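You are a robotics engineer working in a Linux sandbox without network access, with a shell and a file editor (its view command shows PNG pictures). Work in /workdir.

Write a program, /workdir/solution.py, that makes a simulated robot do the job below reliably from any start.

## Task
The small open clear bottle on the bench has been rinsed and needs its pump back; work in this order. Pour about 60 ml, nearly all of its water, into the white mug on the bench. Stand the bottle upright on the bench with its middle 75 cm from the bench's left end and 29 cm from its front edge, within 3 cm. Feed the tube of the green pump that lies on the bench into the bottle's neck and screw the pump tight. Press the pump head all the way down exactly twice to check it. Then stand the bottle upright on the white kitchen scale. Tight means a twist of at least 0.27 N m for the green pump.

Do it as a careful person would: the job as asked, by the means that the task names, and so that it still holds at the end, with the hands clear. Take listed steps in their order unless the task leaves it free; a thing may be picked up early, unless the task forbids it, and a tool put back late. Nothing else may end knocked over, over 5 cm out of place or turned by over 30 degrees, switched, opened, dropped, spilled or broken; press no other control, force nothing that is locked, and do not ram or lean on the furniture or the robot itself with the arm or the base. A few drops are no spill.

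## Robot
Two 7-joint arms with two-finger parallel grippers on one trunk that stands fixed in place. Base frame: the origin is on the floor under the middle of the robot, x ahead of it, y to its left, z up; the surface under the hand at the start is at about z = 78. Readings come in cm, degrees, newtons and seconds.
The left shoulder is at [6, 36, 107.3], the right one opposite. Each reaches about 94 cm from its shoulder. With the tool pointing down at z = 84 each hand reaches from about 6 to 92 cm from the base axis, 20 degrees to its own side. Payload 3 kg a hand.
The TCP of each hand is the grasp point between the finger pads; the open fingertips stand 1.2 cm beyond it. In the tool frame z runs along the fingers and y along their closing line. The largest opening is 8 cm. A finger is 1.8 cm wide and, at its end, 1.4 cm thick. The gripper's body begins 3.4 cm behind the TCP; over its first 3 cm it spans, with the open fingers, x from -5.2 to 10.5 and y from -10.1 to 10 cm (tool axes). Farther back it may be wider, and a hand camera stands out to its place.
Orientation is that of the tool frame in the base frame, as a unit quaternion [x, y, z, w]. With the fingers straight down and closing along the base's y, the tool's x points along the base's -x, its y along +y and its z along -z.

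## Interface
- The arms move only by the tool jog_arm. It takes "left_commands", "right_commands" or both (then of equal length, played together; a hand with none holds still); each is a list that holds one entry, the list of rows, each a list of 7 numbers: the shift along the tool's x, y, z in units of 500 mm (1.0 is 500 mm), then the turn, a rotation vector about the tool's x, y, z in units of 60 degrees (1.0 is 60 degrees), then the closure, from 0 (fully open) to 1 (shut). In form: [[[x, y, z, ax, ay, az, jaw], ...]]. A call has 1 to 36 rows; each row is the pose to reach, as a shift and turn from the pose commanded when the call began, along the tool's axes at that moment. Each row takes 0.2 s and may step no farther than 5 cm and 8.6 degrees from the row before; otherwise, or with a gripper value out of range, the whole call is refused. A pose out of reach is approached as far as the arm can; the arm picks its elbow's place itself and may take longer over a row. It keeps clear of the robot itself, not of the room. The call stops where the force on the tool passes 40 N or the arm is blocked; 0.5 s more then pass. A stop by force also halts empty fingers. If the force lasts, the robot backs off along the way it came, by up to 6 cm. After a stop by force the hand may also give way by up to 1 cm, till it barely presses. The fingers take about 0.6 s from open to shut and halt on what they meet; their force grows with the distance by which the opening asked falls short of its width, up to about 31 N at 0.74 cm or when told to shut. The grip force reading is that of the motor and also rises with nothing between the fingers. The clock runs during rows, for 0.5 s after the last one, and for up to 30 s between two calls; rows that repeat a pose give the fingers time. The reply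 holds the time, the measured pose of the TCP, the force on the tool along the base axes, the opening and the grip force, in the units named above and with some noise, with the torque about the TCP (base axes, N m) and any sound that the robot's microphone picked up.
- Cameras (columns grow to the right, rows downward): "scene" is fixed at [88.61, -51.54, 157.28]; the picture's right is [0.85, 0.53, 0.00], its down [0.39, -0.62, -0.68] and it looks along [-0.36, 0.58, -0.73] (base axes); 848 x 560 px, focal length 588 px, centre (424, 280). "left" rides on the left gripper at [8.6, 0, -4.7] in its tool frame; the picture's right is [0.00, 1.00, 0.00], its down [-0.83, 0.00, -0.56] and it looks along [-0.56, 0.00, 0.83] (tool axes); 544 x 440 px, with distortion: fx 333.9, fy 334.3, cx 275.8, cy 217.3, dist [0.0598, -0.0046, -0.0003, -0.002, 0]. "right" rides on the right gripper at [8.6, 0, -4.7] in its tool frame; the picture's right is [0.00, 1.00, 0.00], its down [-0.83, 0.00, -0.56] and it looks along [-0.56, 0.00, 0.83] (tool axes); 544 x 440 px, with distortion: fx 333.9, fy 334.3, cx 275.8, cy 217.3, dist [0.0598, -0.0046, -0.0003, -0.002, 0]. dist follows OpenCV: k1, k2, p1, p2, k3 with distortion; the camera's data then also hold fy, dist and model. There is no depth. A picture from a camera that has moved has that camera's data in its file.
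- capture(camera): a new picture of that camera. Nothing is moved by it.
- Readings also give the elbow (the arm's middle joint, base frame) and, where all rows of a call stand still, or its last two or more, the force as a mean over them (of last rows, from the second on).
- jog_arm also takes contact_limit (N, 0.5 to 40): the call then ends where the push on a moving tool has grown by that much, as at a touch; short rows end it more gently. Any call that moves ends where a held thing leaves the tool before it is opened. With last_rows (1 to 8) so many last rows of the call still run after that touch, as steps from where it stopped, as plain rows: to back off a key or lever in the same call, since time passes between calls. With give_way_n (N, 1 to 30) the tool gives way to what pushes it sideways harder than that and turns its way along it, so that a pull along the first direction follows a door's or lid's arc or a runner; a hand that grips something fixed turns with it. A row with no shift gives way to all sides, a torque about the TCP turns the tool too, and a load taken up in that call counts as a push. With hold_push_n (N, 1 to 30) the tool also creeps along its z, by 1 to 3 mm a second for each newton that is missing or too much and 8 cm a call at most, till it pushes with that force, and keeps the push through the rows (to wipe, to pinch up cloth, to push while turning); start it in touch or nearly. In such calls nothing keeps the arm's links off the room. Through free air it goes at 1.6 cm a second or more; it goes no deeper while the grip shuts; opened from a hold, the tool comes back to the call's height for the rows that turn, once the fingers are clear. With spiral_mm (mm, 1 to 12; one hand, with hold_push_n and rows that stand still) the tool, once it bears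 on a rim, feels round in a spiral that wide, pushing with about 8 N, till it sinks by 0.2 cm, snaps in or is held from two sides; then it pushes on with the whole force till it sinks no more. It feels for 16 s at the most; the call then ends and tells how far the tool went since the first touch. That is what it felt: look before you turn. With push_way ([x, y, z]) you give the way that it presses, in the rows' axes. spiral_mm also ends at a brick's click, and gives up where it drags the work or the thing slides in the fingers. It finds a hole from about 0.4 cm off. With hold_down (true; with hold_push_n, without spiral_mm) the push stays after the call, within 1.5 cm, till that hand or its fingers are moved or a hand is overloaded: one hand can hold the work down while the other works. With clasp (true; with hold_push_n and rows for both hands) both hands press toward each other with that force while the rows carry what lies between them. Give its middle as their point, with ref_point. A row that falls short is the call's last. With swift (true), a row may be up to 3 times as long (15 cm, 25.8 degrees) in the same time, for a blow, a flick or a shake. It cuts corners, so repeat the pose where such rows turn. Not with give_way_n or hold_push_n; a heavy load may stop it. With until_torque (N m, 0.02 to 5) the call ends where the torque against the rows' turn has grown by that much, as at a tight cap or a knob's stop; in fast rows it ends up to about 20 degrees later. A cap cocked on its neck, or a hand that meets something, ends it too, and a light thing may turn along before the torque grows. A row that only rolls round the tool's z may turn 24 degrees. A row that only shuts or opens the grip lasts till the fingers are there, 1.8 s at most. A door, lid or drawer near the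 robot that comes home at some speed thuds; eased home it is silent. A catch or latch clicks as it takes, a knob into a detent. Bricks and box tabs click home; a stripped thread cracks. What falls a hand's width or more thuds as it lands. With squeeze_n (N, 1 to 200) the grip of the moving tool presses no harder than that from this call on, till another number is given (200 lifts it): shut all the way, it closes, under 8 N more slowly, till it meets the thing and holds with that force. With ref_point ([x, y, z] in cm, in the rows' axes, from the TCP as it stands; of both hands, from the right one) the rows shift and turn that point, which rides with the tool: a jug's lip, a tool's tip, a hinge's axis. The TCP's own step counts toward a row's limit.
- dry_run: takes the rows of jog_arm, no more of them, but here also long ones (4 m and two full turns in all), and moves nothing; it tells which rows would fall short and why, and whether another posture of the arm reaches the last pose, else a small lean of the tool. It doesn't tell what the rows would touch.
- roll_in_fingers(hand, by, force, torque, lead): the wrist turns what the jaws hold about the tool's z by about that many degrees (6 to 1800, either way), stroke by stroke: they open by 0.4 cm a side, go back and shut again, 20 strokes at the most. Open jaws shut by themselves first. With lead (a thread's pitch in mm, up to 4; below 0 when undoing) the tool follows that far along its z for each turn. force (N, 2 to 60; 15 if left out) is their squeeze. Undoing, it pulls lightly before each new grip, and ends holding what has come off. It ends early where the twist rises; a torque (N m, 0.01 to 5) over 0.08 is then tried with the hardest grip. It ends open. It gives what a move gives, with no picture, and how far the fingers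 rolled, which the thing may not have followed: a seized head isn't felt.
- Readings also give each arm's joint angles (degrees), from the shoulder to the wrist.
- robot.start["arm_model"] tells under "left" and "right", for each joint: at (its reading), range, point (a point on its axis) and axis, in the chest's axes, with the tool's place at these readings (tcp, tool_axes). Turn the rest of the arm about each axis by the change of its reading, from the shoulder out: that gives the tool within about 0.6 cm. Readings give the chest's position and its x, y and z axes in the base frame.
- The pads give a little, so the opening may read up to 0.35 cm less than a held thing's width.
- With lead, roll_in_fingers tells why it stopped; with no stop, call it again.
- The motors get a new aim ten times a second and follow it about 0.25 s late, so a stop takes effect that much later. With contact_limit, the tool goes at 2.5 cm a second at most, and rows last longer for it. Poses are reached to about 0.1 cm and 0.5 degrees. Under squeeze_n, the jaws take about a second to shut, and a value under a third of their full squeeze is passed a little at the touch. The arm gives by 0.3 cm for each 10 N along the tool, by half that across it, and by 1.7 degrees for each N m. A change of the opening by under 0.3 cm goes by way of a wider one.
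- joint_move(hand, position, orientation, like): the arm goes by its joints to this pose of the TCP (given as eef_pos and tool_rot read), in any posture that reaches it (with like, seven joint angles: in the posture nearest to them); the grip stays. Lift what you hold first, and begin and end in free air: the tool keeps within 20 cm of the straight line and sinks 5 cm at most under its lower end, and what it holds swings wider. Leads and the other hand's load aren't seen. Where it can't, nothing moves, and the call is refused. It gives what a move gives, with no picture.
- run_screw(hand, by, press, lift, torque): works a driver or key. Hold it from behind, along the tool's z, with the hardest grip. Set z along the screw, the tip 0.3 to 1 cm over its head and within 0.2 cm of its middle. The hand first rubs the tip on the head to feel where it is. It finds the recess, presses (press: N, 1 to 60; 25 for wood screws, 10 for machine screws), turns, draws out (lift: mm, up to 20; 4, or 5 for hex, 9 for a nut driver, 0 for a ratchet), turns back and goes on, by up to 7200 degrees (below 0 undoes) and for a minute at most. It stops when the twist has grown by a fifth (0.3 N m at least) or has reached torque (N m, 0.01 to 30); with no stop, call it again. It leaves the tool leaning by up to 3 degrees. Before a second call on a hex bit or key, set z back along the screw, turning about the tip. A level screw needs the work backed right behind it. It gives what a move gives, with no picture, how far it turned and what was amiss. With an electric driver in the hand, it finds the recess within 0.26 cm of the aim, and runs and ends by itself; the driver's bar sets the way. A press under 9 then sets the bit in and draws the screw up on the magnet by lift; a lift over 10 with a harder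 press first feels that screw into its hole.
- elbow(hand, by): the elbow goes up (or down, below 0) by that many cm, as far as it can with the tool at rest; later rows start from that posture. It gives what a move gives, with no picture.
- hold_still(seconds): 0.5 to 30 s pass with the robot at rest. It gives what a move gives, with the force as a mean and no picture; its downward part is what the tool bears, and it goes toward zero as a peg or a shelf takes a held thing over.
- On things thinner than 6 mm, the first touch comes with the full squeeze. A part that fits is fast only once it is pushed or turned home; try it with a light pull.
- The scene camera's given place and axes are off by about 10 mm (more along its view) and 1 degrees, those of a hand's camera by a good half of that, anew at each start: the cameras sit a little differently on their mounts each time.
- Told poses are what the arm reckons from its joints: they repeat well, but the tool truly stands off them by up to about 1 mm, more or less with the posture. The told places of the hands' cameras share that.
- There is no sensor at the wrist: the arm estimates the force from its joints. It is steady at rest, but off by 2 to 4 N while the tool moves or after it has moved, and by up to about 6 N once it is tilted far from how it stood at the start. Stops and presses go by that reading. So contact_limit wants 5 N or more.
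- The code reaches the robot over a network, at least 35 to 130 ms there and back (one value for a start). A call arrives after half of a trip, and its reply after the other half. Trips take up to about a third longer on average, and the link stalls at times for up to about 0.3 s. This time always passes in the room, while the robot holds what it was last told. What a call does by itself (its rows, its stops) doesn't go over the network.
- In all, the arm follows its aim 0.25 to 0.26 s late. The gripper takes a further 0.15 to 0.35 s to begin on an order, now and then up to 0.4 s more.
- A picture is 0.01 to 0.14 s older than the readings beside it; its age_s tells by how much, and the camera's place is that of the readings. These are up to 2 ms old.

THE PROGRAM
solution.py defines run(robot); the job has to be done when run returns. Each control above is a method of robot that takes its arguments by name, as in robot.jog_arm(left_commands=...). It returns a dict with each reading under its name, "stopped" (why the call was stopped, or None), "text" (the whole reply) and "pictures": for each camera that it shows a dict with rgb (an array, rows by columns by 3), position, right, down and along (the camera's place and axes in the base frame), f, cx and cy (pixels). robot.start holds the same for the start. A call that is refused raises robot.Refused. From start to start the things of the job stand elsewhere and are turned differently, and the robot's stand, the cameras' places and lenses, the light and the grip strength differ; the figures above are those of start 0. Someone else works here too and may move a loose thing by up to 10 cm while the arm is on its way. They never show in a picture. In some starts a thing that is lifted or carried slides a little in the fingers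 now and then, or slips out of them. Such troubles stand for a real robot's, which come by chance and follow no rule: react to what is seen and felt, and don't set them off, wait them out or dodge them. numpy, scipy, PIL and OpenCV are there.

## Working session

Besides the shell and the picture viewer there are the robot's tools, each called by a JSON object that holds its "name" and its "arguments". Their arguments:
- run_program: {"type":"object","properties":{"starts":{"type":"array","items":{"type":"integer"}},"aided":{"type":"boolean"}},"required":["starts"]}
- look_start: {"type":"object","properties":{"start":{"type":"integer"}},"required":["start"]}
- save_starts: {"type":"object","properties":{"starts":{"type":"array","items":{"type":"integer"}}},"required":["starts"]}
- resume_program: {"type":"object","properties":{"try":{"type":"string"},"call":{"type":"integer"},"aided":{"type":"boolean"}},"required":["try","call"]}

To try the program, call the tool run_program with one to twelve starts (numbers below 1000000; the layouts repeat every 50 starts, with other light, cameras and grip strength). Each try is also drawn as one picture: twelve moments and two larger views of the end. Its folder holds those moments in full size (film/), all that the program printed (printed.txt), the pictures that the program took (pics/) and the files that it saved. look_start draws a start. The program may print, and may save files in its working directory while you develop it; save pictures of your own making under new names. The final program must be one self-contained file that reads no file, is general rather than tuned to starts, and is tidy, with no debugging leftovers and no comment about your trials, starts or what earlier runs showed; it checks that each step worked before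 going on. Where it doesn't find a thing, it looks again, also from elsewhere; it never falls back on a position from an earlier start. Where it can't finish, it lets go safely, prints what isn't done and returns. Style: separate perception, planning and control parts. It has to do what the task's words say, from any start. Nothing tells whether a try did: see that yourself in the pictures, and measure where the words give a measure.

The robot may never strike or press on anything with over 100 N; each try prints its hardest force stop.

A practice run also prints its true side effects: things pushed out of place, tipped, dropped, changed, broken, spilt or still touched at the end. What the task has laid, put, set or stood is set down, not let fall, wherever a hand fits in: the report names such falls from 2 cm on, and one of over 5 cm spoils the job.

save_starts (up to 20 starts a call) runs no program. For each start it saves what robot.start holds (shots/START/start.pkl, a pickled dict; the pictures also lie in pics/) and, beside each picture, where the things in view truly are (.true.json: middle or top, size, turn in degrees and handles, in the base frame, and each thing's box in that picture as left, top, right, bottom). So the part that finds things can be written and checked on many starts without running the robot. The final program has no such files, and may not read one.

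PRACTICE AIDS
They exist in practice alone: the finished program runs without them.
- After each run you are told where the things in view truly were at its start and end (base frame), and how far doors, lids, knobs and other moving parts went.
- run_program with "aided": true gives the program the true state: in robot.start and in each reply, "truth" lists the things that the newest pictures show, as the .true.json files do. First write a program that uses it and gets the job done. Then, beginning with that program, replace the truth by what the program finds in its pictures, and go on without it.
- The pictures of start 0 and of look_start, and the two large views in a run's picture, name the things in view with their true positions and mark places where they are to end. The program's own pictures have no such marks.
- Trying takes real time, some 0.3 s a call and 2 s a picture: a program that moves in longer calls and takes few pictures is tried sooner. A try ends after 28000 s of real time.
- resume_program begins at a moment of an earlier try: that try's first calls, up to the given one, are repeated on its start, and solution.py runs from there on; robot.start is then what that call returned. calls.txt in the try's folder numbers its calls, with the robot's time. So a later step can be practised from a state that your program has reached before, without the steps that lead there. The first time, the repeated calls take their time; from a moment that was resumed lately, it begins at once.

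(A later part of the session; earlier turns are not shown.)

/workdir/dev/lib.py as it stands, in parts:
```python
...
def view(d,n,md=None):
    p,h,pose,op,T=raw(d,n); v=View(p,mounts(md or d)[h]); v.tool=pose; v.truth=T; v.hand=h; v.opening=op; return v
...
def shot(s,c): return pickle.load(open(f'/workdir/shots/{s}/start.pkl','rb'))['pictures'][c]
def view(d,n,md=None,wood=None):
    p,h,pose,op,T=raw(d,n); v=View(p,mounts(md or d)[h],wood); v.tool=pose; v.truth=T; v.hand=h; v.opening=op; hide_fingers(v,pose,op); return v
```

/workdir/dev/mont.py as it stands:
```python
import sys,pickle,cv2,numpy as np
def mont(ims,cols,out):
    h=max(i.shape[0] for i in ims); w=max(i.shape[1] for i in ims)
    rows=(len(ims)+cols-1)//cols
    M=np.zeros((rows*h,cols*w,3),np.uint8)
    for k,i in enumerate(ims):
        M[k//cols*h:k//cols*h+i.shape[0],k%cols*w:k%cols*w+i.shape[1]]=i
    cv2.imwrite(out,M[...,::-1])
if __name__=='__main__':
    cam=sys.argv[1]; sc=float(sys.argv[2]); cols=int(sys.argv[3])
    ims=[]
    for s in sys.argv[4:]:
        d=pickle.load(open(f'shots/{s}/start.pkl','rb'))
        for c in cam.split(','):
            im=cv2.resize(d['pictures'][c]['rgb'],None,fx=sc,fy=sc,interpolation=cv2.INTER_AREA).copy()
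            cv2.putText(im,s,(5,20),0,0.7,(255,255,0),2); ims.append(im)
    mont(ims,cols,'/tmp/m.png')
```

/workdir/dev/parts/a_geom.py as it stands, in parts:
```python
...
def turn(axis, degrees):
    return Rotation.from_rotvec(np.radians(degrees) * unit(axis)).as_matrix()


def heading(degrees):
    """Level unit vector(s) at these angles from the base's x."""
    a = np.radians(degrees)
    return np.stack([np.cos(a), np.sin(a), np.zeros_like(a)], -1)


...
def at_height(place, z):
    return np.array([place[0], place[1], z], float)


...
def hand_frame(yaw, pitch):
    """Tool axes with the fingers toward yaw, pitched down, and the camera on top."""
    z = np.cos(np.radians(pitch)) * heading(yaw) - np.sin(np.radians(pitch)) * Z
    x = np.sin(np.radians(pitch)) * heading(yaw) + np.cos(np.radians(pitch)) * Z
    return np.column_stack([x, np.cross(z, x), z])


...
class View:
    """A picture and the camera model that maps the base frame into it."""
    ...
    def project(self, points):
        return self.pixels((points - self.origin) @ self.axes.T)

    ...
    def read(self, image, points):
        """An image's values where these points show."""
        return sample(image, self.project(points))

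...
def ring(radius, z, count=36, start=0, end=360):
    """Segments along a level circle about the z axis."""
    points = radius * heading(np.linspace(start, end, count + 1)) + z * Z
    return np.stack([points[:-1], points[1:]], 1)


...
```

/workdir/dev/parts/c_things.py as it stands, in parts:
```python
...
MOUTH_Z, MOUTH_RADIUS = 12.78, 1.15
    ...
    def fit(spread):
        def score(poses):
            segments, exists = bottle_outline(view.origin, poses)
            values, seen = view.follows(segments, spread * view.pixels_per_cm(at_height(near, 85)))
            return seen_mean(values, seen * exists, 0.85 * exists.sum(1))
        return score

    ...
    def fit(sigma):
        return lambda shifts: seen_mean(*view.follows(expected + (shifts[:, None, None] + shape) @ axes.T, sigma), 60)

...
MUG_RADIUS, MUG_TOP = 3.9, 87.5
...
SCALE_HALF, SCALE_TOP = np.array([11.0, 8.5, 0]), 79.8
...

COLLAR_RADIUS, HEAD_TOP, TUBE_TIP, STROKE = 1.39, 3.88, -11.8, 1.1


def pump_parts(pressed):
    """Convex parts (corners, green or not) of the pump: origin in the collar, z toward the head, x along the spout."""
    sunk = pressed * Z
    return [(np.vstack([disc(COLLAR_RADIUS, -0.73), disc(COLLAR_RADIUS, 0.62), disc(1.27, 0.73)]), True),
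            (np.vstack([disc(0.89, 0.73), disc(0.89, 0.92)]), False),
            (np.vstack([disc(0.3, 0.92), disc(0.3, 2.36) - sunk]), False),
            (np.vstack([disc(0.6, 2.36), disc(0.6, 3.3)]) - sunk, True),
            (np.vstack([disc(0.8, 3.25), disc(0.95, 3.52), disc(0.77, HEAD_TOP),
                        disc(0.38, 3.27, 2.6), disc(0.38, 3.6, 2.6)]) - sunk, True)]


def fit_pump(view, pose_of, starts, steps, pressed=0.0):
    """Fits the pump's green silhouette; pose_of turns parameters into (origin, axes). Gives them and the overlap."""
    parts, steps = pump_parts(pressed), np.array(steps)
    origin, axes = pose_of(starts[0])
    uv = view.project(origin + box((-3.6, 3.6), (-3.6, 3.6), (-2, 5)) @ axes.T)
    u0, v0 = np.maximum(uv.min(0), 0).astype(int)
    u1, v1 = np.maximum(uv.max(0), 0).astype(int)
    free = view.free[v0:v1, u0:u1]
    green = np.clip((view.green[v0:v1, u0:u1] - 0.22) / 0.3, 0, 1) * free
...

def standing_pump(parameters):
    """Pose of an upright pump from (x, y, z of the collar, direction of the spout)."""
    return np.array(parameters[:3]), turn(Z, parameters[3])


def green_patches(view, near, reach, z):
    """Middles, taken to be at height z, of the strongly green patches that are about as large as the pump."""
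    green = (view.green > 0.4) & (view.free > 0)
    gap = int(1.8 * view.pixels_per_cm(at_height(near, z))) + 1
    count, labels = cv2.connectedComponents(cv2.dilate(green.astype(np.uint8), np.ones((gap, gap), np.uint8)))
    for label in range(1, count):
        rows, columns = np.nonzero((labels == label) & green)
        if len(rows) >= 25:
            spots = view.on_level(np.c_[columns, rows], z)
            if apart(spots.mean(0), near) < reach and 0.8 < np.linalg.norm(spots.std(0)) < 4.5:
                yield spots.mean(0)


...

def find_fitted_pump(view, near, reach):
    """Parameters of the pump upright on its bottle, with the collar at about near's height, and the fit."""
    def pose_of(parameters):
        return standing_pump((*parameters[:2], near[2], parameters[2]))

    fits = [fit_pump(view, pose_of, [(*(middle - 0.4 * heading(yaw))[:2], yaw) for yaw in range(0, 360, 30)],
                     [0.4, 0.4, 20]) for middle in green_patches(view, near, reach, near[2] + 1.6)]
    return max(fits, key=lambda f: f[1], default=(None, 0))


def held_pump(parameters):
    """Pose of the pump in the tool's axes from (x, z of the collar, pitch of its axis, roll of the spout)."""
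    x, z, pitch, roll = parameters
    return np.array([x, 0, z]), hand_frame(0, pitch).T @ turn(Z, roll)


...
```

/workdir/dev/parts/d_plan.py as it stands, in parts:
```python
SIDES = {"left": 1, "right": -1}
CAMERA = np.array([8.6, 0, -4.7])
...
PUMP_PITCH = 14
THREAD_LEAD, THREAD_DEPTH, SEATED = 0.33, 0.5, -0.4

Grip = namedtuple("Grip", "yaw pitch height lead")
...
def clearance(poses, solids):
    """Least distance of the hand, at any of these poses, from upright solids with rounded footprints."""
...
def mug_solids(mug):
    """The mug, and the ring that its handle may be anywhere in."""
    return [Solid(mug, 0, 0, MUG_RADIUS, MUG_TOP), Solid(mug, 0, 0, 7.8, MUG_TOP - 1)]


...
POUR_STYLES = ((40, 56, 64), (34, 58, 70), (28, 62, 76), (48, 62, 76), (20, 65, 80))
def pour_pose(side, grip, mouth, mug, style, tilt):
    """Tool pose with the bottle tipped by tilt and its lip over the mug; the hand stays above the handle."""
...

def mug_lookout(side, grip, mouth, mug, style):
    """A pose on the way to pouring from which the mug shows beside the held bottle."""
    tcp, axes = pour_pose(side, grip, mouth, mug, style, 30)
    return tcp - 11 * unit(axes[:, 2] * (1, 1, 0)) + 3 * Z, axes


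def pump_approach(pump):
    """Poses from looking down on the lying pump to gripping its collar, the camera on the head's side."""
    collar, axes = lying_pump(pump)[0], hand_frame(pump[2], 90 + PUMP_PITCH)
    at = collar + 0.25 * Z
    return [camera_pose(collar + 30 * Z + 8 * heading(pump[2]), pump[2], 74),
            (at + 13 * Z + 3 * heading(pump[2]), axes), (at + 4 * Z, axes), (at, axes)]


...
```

View /tmp/m.png

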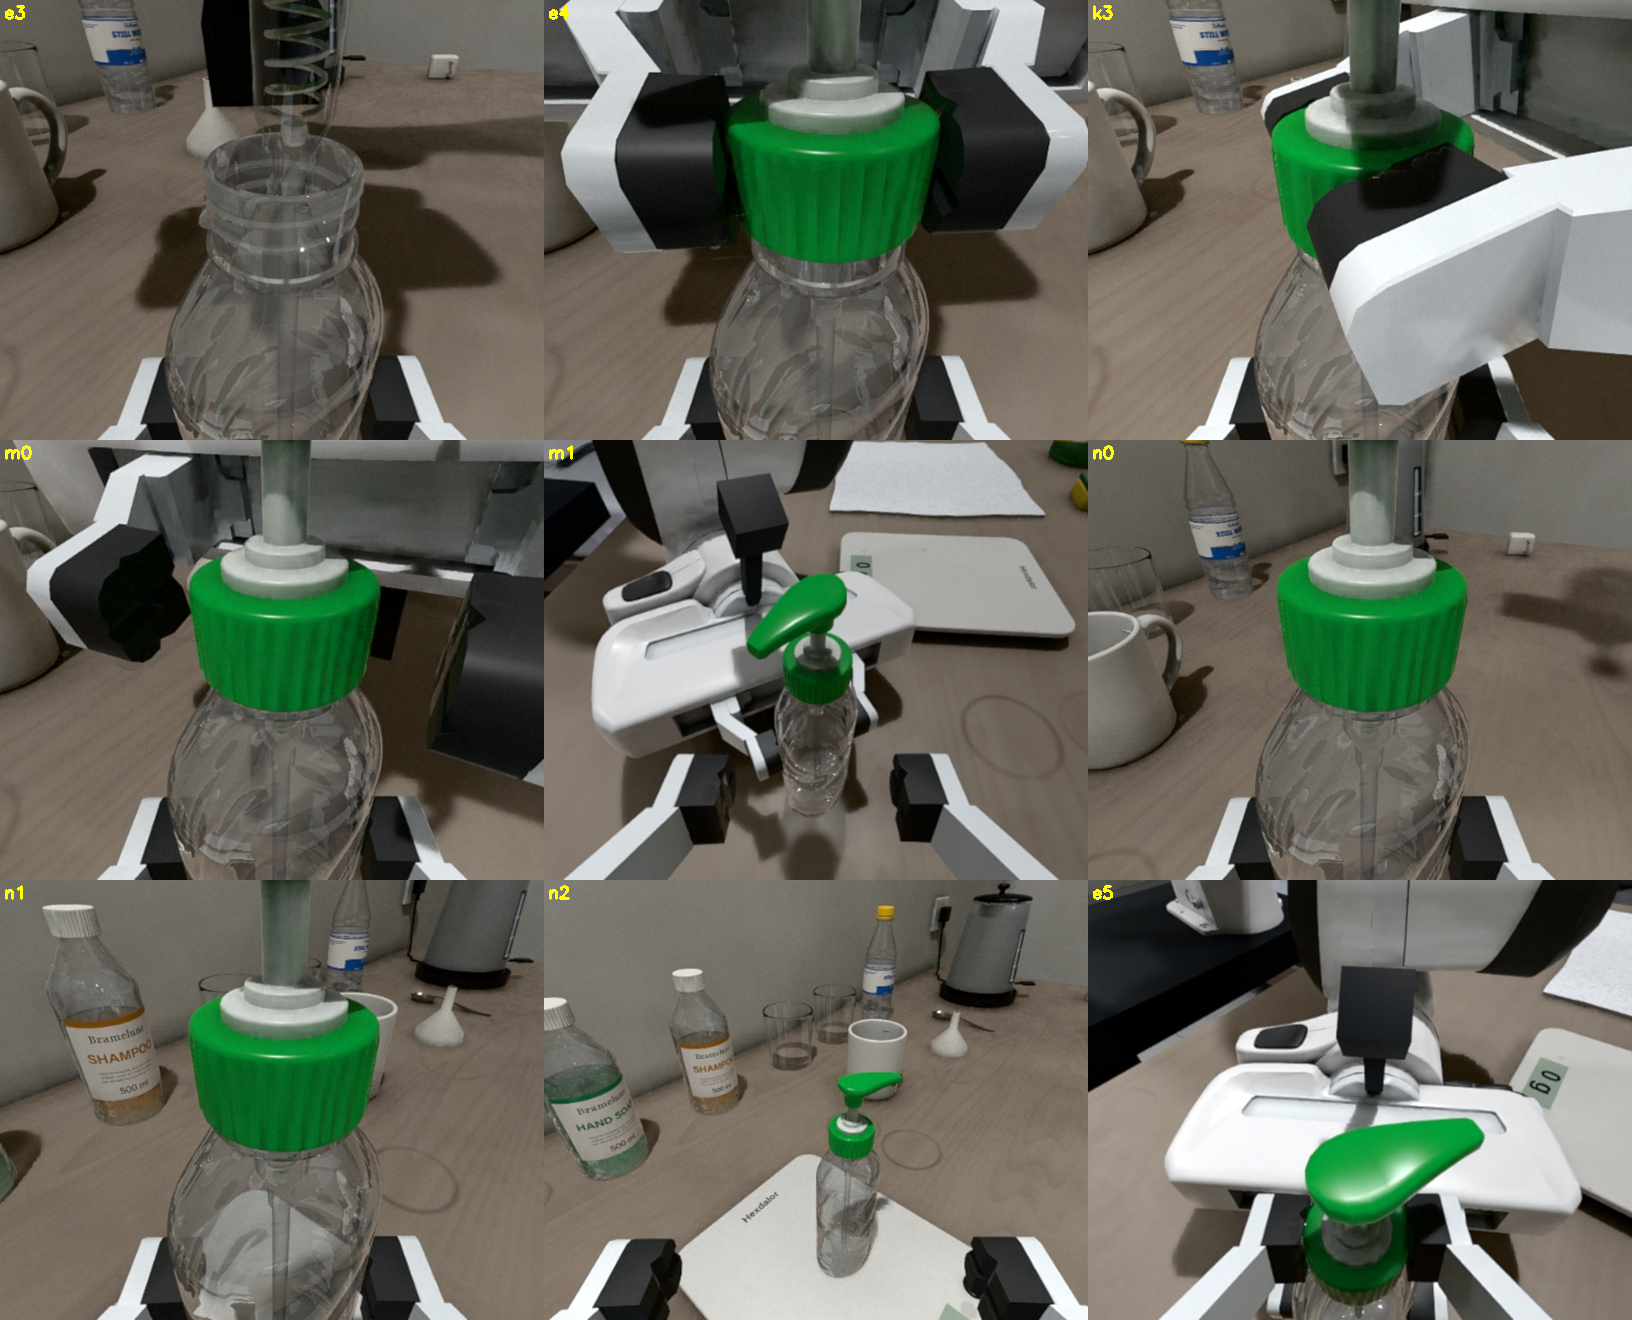

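```bash
cd /workdir; python - <<'E'
import re
p='dev/parts/c_things.py'; s=open(p).read()
s=s.replace('''def find_fitted_pump(view, near, reach):''','''def find_collar(view, expected, axes):
    """Middle of the fitted pump's collar from close by, with the bottle's axes given, and the fit."""
    shift, quality = fit_pump(view, lambda shift: (expected + axes @ shift, axes),
                              list(box((-0.5, 0, 0.5), (0,), np.arange(-1.5, 1.6, 0.5))), [0.2, 0.1, 0.2])
    return expected + axes @ shift, quality


def find_fitted_pump(view, near, reach):''')
open(p,'w').write(s)
E
python - <<'E'
exec(open('/workdir/dev/lib.py').read())
for d,n in (('008','m0'),('008','m2'),('008','m5'),('008','m8'),('008','n0'),('008','n1'),('006','e4')):
    v=view(f'runs/{d}_start0',n,md='runs/005_start0',wood=(0.3,4.7))
    tcp,ax=v.tool; up=ax@hand_frame(0,0).T
    t=time.time(); c,f=find_collar(v,tcp+ax@[6.3,0,.3],up); print(n,c,f,ax.T@(c-tcp),v.truth['green pump']['centre'],v.truth['green pump']['foot_top_z'],time.time()-t)
for d,n,z in (('008','m1',90.4),('008','m3',90.4),('008','m4',90.4),('008','n2',92.2)):
    v=view(f'runs/{d}_start0',n,md='runs/005_start0',wood=(0.3,4.7))
    c=v.truth['green pump']['centre']
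    for dz in (0,-2,2,-10):
        t=time.time(); print(n,dz,find_fitted_pump(v,np.array([c[0]+2,c[1]-1,z+dz]),12),c,time.time()-t)
E
```

```text
m0 [61.32 -5.02 90.37] 0.8077904582023621 [6.25 0.05 0.55] [61.3, -5.0, 85.1] [78.7, 91.6] 0.06419897079467773
m2 [61.31 -5.05 90.38] 0.9746706485748291 [6.24 0.06 0.54] [61.3, -5.0, 85.1] [78.7, 91.6] 0.06528210639953613
m5 [61.43 -5.04 90.27] 0.5953744053840637 [6.17 0.03 0.63] [61.3, -5.0, 85.1] [78.7, 91.6] 0.0752413272857666
m8 [61.32 -5.08 90.39] 0.9596236944198608 [6.24 0.04 0.56] [61.2, -5.0, 85.2] [78.7, 91.6] 0.06961297988891602
n0 [61.37 -5.   97.34] 0.9760297536849976 [6.23 0.03 0.57] [61.3, -5.0, 92.1] [85.7, 98.6] 0.06223416328430176
n1 [74.96 17.78 96.2 ] 0.9740158915519714 [6.24 0.04 0.57] [74.9, 17.8, 91.0] [84.5, 97.4] 0.06226634979248047
e4 [61.08 -4.74 90.9 ] 0.8426751494407654 [6.73 0.1  0.19] [61.1, -4.8, 85.6] [79.2, 92.1] 0.0633997917175293
m1 0 (array([ 61.28,  -5.09, 235.43]), np.float64(0.9081525206565857)) [61.3, -5.0, 85.1] 0.07621002197265625
m1 -2 (array([ 60.93,  -3.48, 224.41]), np.float64(0.5872740745544434)) [61.3, -5.0, 85.1] 0.05630302429199219
m1 2 (array([ 61.48,  -6.68, 251.4 ]), np.float64(0.5653272867202759)) [61.3, -5.0, 85.1] 0.07002496719360352
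m1 -10 (None, 0) [61.3, -5.0, 85.1] 0.00322723388671875
m3 0 (array([ 61.11,  -5.01, 235.49]), np.float64(0.9416345953941345)) [61.3, -5.0, 85.1] 0.055394887924194336
m3 -2 (array([ 60.98,  -5.15, 236.29]), np.float64(0.8413650989532471)) [61.3, -5.0, 85.1] 0.04785752296447754
m3 2 (array([ 61.06,  -5.07, 239.79]), np.float64(0.8163967728614807)) [61.3, -5.0, 85.1] 0.05168914794921875
m3 -10 (array([ 60.23,  -6.18, 232.15]), np.float64(0.48230642080307007)) [61.3, -5.0, 85.1] 0.05021929740905762
m4 0 (array([ 61.21,  -5.05, 235.44]), np.float64(0.9308754205703735)) [61.3, -5.0, 85.1] 0.06563210487365723
m4 -2 (array([ 61.22,  -6.52, 234.02]), np.float64(0.6524987816810608)) [61.3, -5.0, 85.1] 0.0632326602935791
m4 2 (array([ 61.16,  -3.82, 236.62]), np.float64(0.6861349940299988)) [61.3, -5.0, 85.1] 0.05298805236816406
m4 -10 (array([ 60.83, -16.13,  37.59]), np.float64(0.27834317088127136)) [61.3, -5.0, 85.1] 0.04825544357299805
n2 0 (array([ 73.53,  16.73, 242.9 ]), np.float64(0.8979502320289612)) [73.5, 16.7, 86.9] 0.04936695098876953
n2 -2 (array([ 74.91,  14.61, 255.72]), np.float64(0.6433460712432861)) [73.5, 16.7, 86.9] 0.052706241607666016
n2 2 (array([ 72.33,  18.67, 200.98]), np.float64(0.5702105164527893)) [73.5, 16.7, 86.9] 0.05612492561340332
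n2 -10 (None, 0) [73.5, 16.7, 86.9] 0.0019154548645019531
```

```bash
cd /workdir; python - <<'E'
p='dev/parts/c_things.py'; s=open(p).read()
a=s.index('def find_fitted_pump'); b=s.index('def held_pump')
s=s[:a]+'''def find_capped_bottle(view, near, reach):
    """Foot of the bottle, on the bench or on the scale, by the pump that stands on it, and the fit."""
    fits = []
    for ground in (BENCH_Z, SCALE_TOP):
        for middle in green_patches(view, near, reach, ground + COLLAR_Z + 1.6):
            place, fit = fit_pump(view, lambda p: (at_height(p, ground + COLLAR_Z), turn(Z, p[2])),
                                  [(*(middle - 0.4 * heading(yaw))[:2], yaw) for yaw in range(0, 360, 30)],
                                  [0.4, 0.4, 20])
            fits.append((at_height(place, ground), fit))
    return max(fits, key=lambda f: f[1], default=(None, 0))


'''+s[b:]
a=s.index('def standing_pump'); b=s.index('def green_patches'); s=s[:a]+s[b:]
s=s.replace("COLLAR_RADIUS, HEAD_TOP, TUBE_TIP, STROKE = 1.39, 3.88, -11.8, 1.1\n","COLLAR_RADIUS, HEAD_TOP, TUBE_TIP, STROKE = 1.39, 3.88, -11.8, 1.1\nCOLLAR_Z = MOUTH_Z - 0.4\n")
s=s.replace("def pump_parts(pressed):","def pump_parts():").replace("    sunk = pressed * Z\n","").replace(" - sunk","").replace(", steps, pressed=0.0):",", steps):").replace("pump_parts(pressed)","pump_parts()")
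open(p,'w').write(s)

p='dev/parts/d_plan.py'; s=open(p).read()
s=s.replace("THREAD_LEAD, THREAD_DEPTH, SEATED = 0.33, 0.5, -0.4\n","THREAD_LEAD, THREAD_DEPTH = 0.33, 0.5\nCARRY_Z, CLEAR_Z = 96.0, 104.0\n")
a=s.index('def mug_lookout'); b=s.index('def pump_approach')
s=s[:a]+'''def mug_lookout(side, grip, mouth, mug, style):
    """A pose on the way to pouring from which the mug shows beside the held bottle."""
    axes = pour_pose(side, grip, mouth, mug, style, 25)[1]
    return at_height(mug, MUG_TOP) - axes @ (CAMERA + (-12.5, 11 * SIDES[side], 16.5)), axes


'''+s[b:]
open(p,'w').write(s)
E
python - <<'E'
exec(open('/workdir/dev/lib.py').read())
p=shot(0,'left')
for side in SIDES:
  g=Grip(0,8,6.5,1); mouth=hand_frame(0,8).T@[.3,0,6.28]; mug=np.array([85,0,78.])
  for st in POUR_STYLES[:1]+POUR_STYLES[-1:]:
    for name,(tcp,ax) in (('look',mug_lookout(side,g,mouth,mug,st)),('t30',pour_pose(side,g,mouth,mug,st,30)),('t50',pour_pose(side,g,mouth,mug,st,50)),('t65',pour_pose(side,g,mouth,mug,st,65))):
        q=dict(p,position=tcp+ax@CAMERA,right=ax@[0,1,0],down=ax@[-.83,0,-.56],along=ax@[-.56,0,.83]); v=View(q,wood=(0,0))
        uv=v.project(at_height(mug,MUG_TOP)+ring(3.9,0)[:,0]); foot=tcp+ax@hand_frame(0,8).T@[.3,0,-6.5]
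        print(side,st,name,tcp-mug,'foot',foot-mug,uv.min(0),uv.max(0),'%.1f'%clearance([(tcp,ax)],mug_solids(mug)), ax.T@(at_height(mug,MUG_TOP)-tcp)-CAMERA)
E
```

```text
left (40, 56, 64) look [-10.25   6.22  20.98] foot [-11.87   8.26  15.01] [387.93 183.9 ] [538.59 298.59] 9.4 [-12.5  11.   16.5]
left (40, 56, 64) t30 [-3.92  3.98 17.22] foot [-5.82  6.45 11.51] [347.06 228.12] [550.36 410.84] 4.2 [-11.75   7.07  10.26]
left (40, 56, 64) t50 [-3.94  5.74 16.47] foot [-6.34  9.99 12.17] [388.72 114.83] [669.64 333.64] 2.7 [-6.97  8.   10.22]
left (40, 56, 64) t65 [-3.18  6.85 15.79] foot [-5.22 12.31 12.89] [399.54 -20.54] [802.88 282.69] 2.2 [-3.74  7.23  9.25]
left (20, 65, 80) look [-8.13  9.17 20.69] foot [-8.55 11.78 14.75] [388.25 185.45] [539.35 297.29] 9.0 [-12.5  11.   16.5]
left (20, 65, 80) t30 [-1.57  5.33 17.92] foot [-2.04  8.44 12.23] [370.15 253.81] [590.06 450.03] 4.1 [-12.51   8.05   9.34]
left (20, 65, 80) t50 [-0.97  6.87 17.16] foot [-1.19 11.77 12.89] [425.3  143.18] [752.17 377.23] 1.9 [-7.58  9.24  9.21]
left (20, 65, 80) t65 [-0.11  7.54 16.47] foot [ 0.29 13.37 13.61] [445.81   1.37] [942.22 324.88] 1.4 [-4.17  8.5   8.38]
right (40, 56, 64) look [-10.25  -6.22  20.98] foot [-11.87  -8.26  15.01] [ 10.65 183.76] [163.22 298.95] 9.4 [-12.5 -11.   16.5]
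right (40, 56, 64) t30 [-3.92 -3.98 17.22] foot [-5.82 -6.45 11.51] [ -1.44 228.16] [204.25 411.7 ] 4.2 [-11.75  -7.07  10.26]
right (40, 56, 64) t50 [-3.94 -5.74 16.47] foot [-6.34 -9.99 12.17] [-123.    114.22] [162.43 334.3 ] 2.7 [-6.97 -8.   10.22]
right (40, 56, 64) t65 [-3.18 -6.85 15.79] foot [ -5.22 -12.31  12.89] [-259.69  -22.3 ] [151.49 283.13] 2.2 [-3.74 -7.23  9.25]
right (20, 65, 80) look [-8.13 -9.17 20.69] foot [ -8.55 -11.78  14.75] [  9.89 185.32] [162.9  297.65] 9.0 [-12.5 -11.   16.5]
right (20, 65, 80) t30 [-1.57 -5.33 17.92] foot [-2.04 -8.44 12.23] [-41.95 253.97] [180.97 451.22] 4.1 [-12.51  -8.05   9.34]
right (20, 65, 80) t50 [-0.97 -6.87 17.16] foot [ -1.19 -11.77  12.89] [-207.56  142.67] [125.5  378.31] 1.9 [-7.58 -9.24  9.21]
right (20, 65, 80) t65 [-0.11 -7.54 16.47] foot [  0.29 -13.37  13.61] [-403.14   -0.54] [104.76 325.74] 1.4 [-4.17 -8.5   8.38]
```

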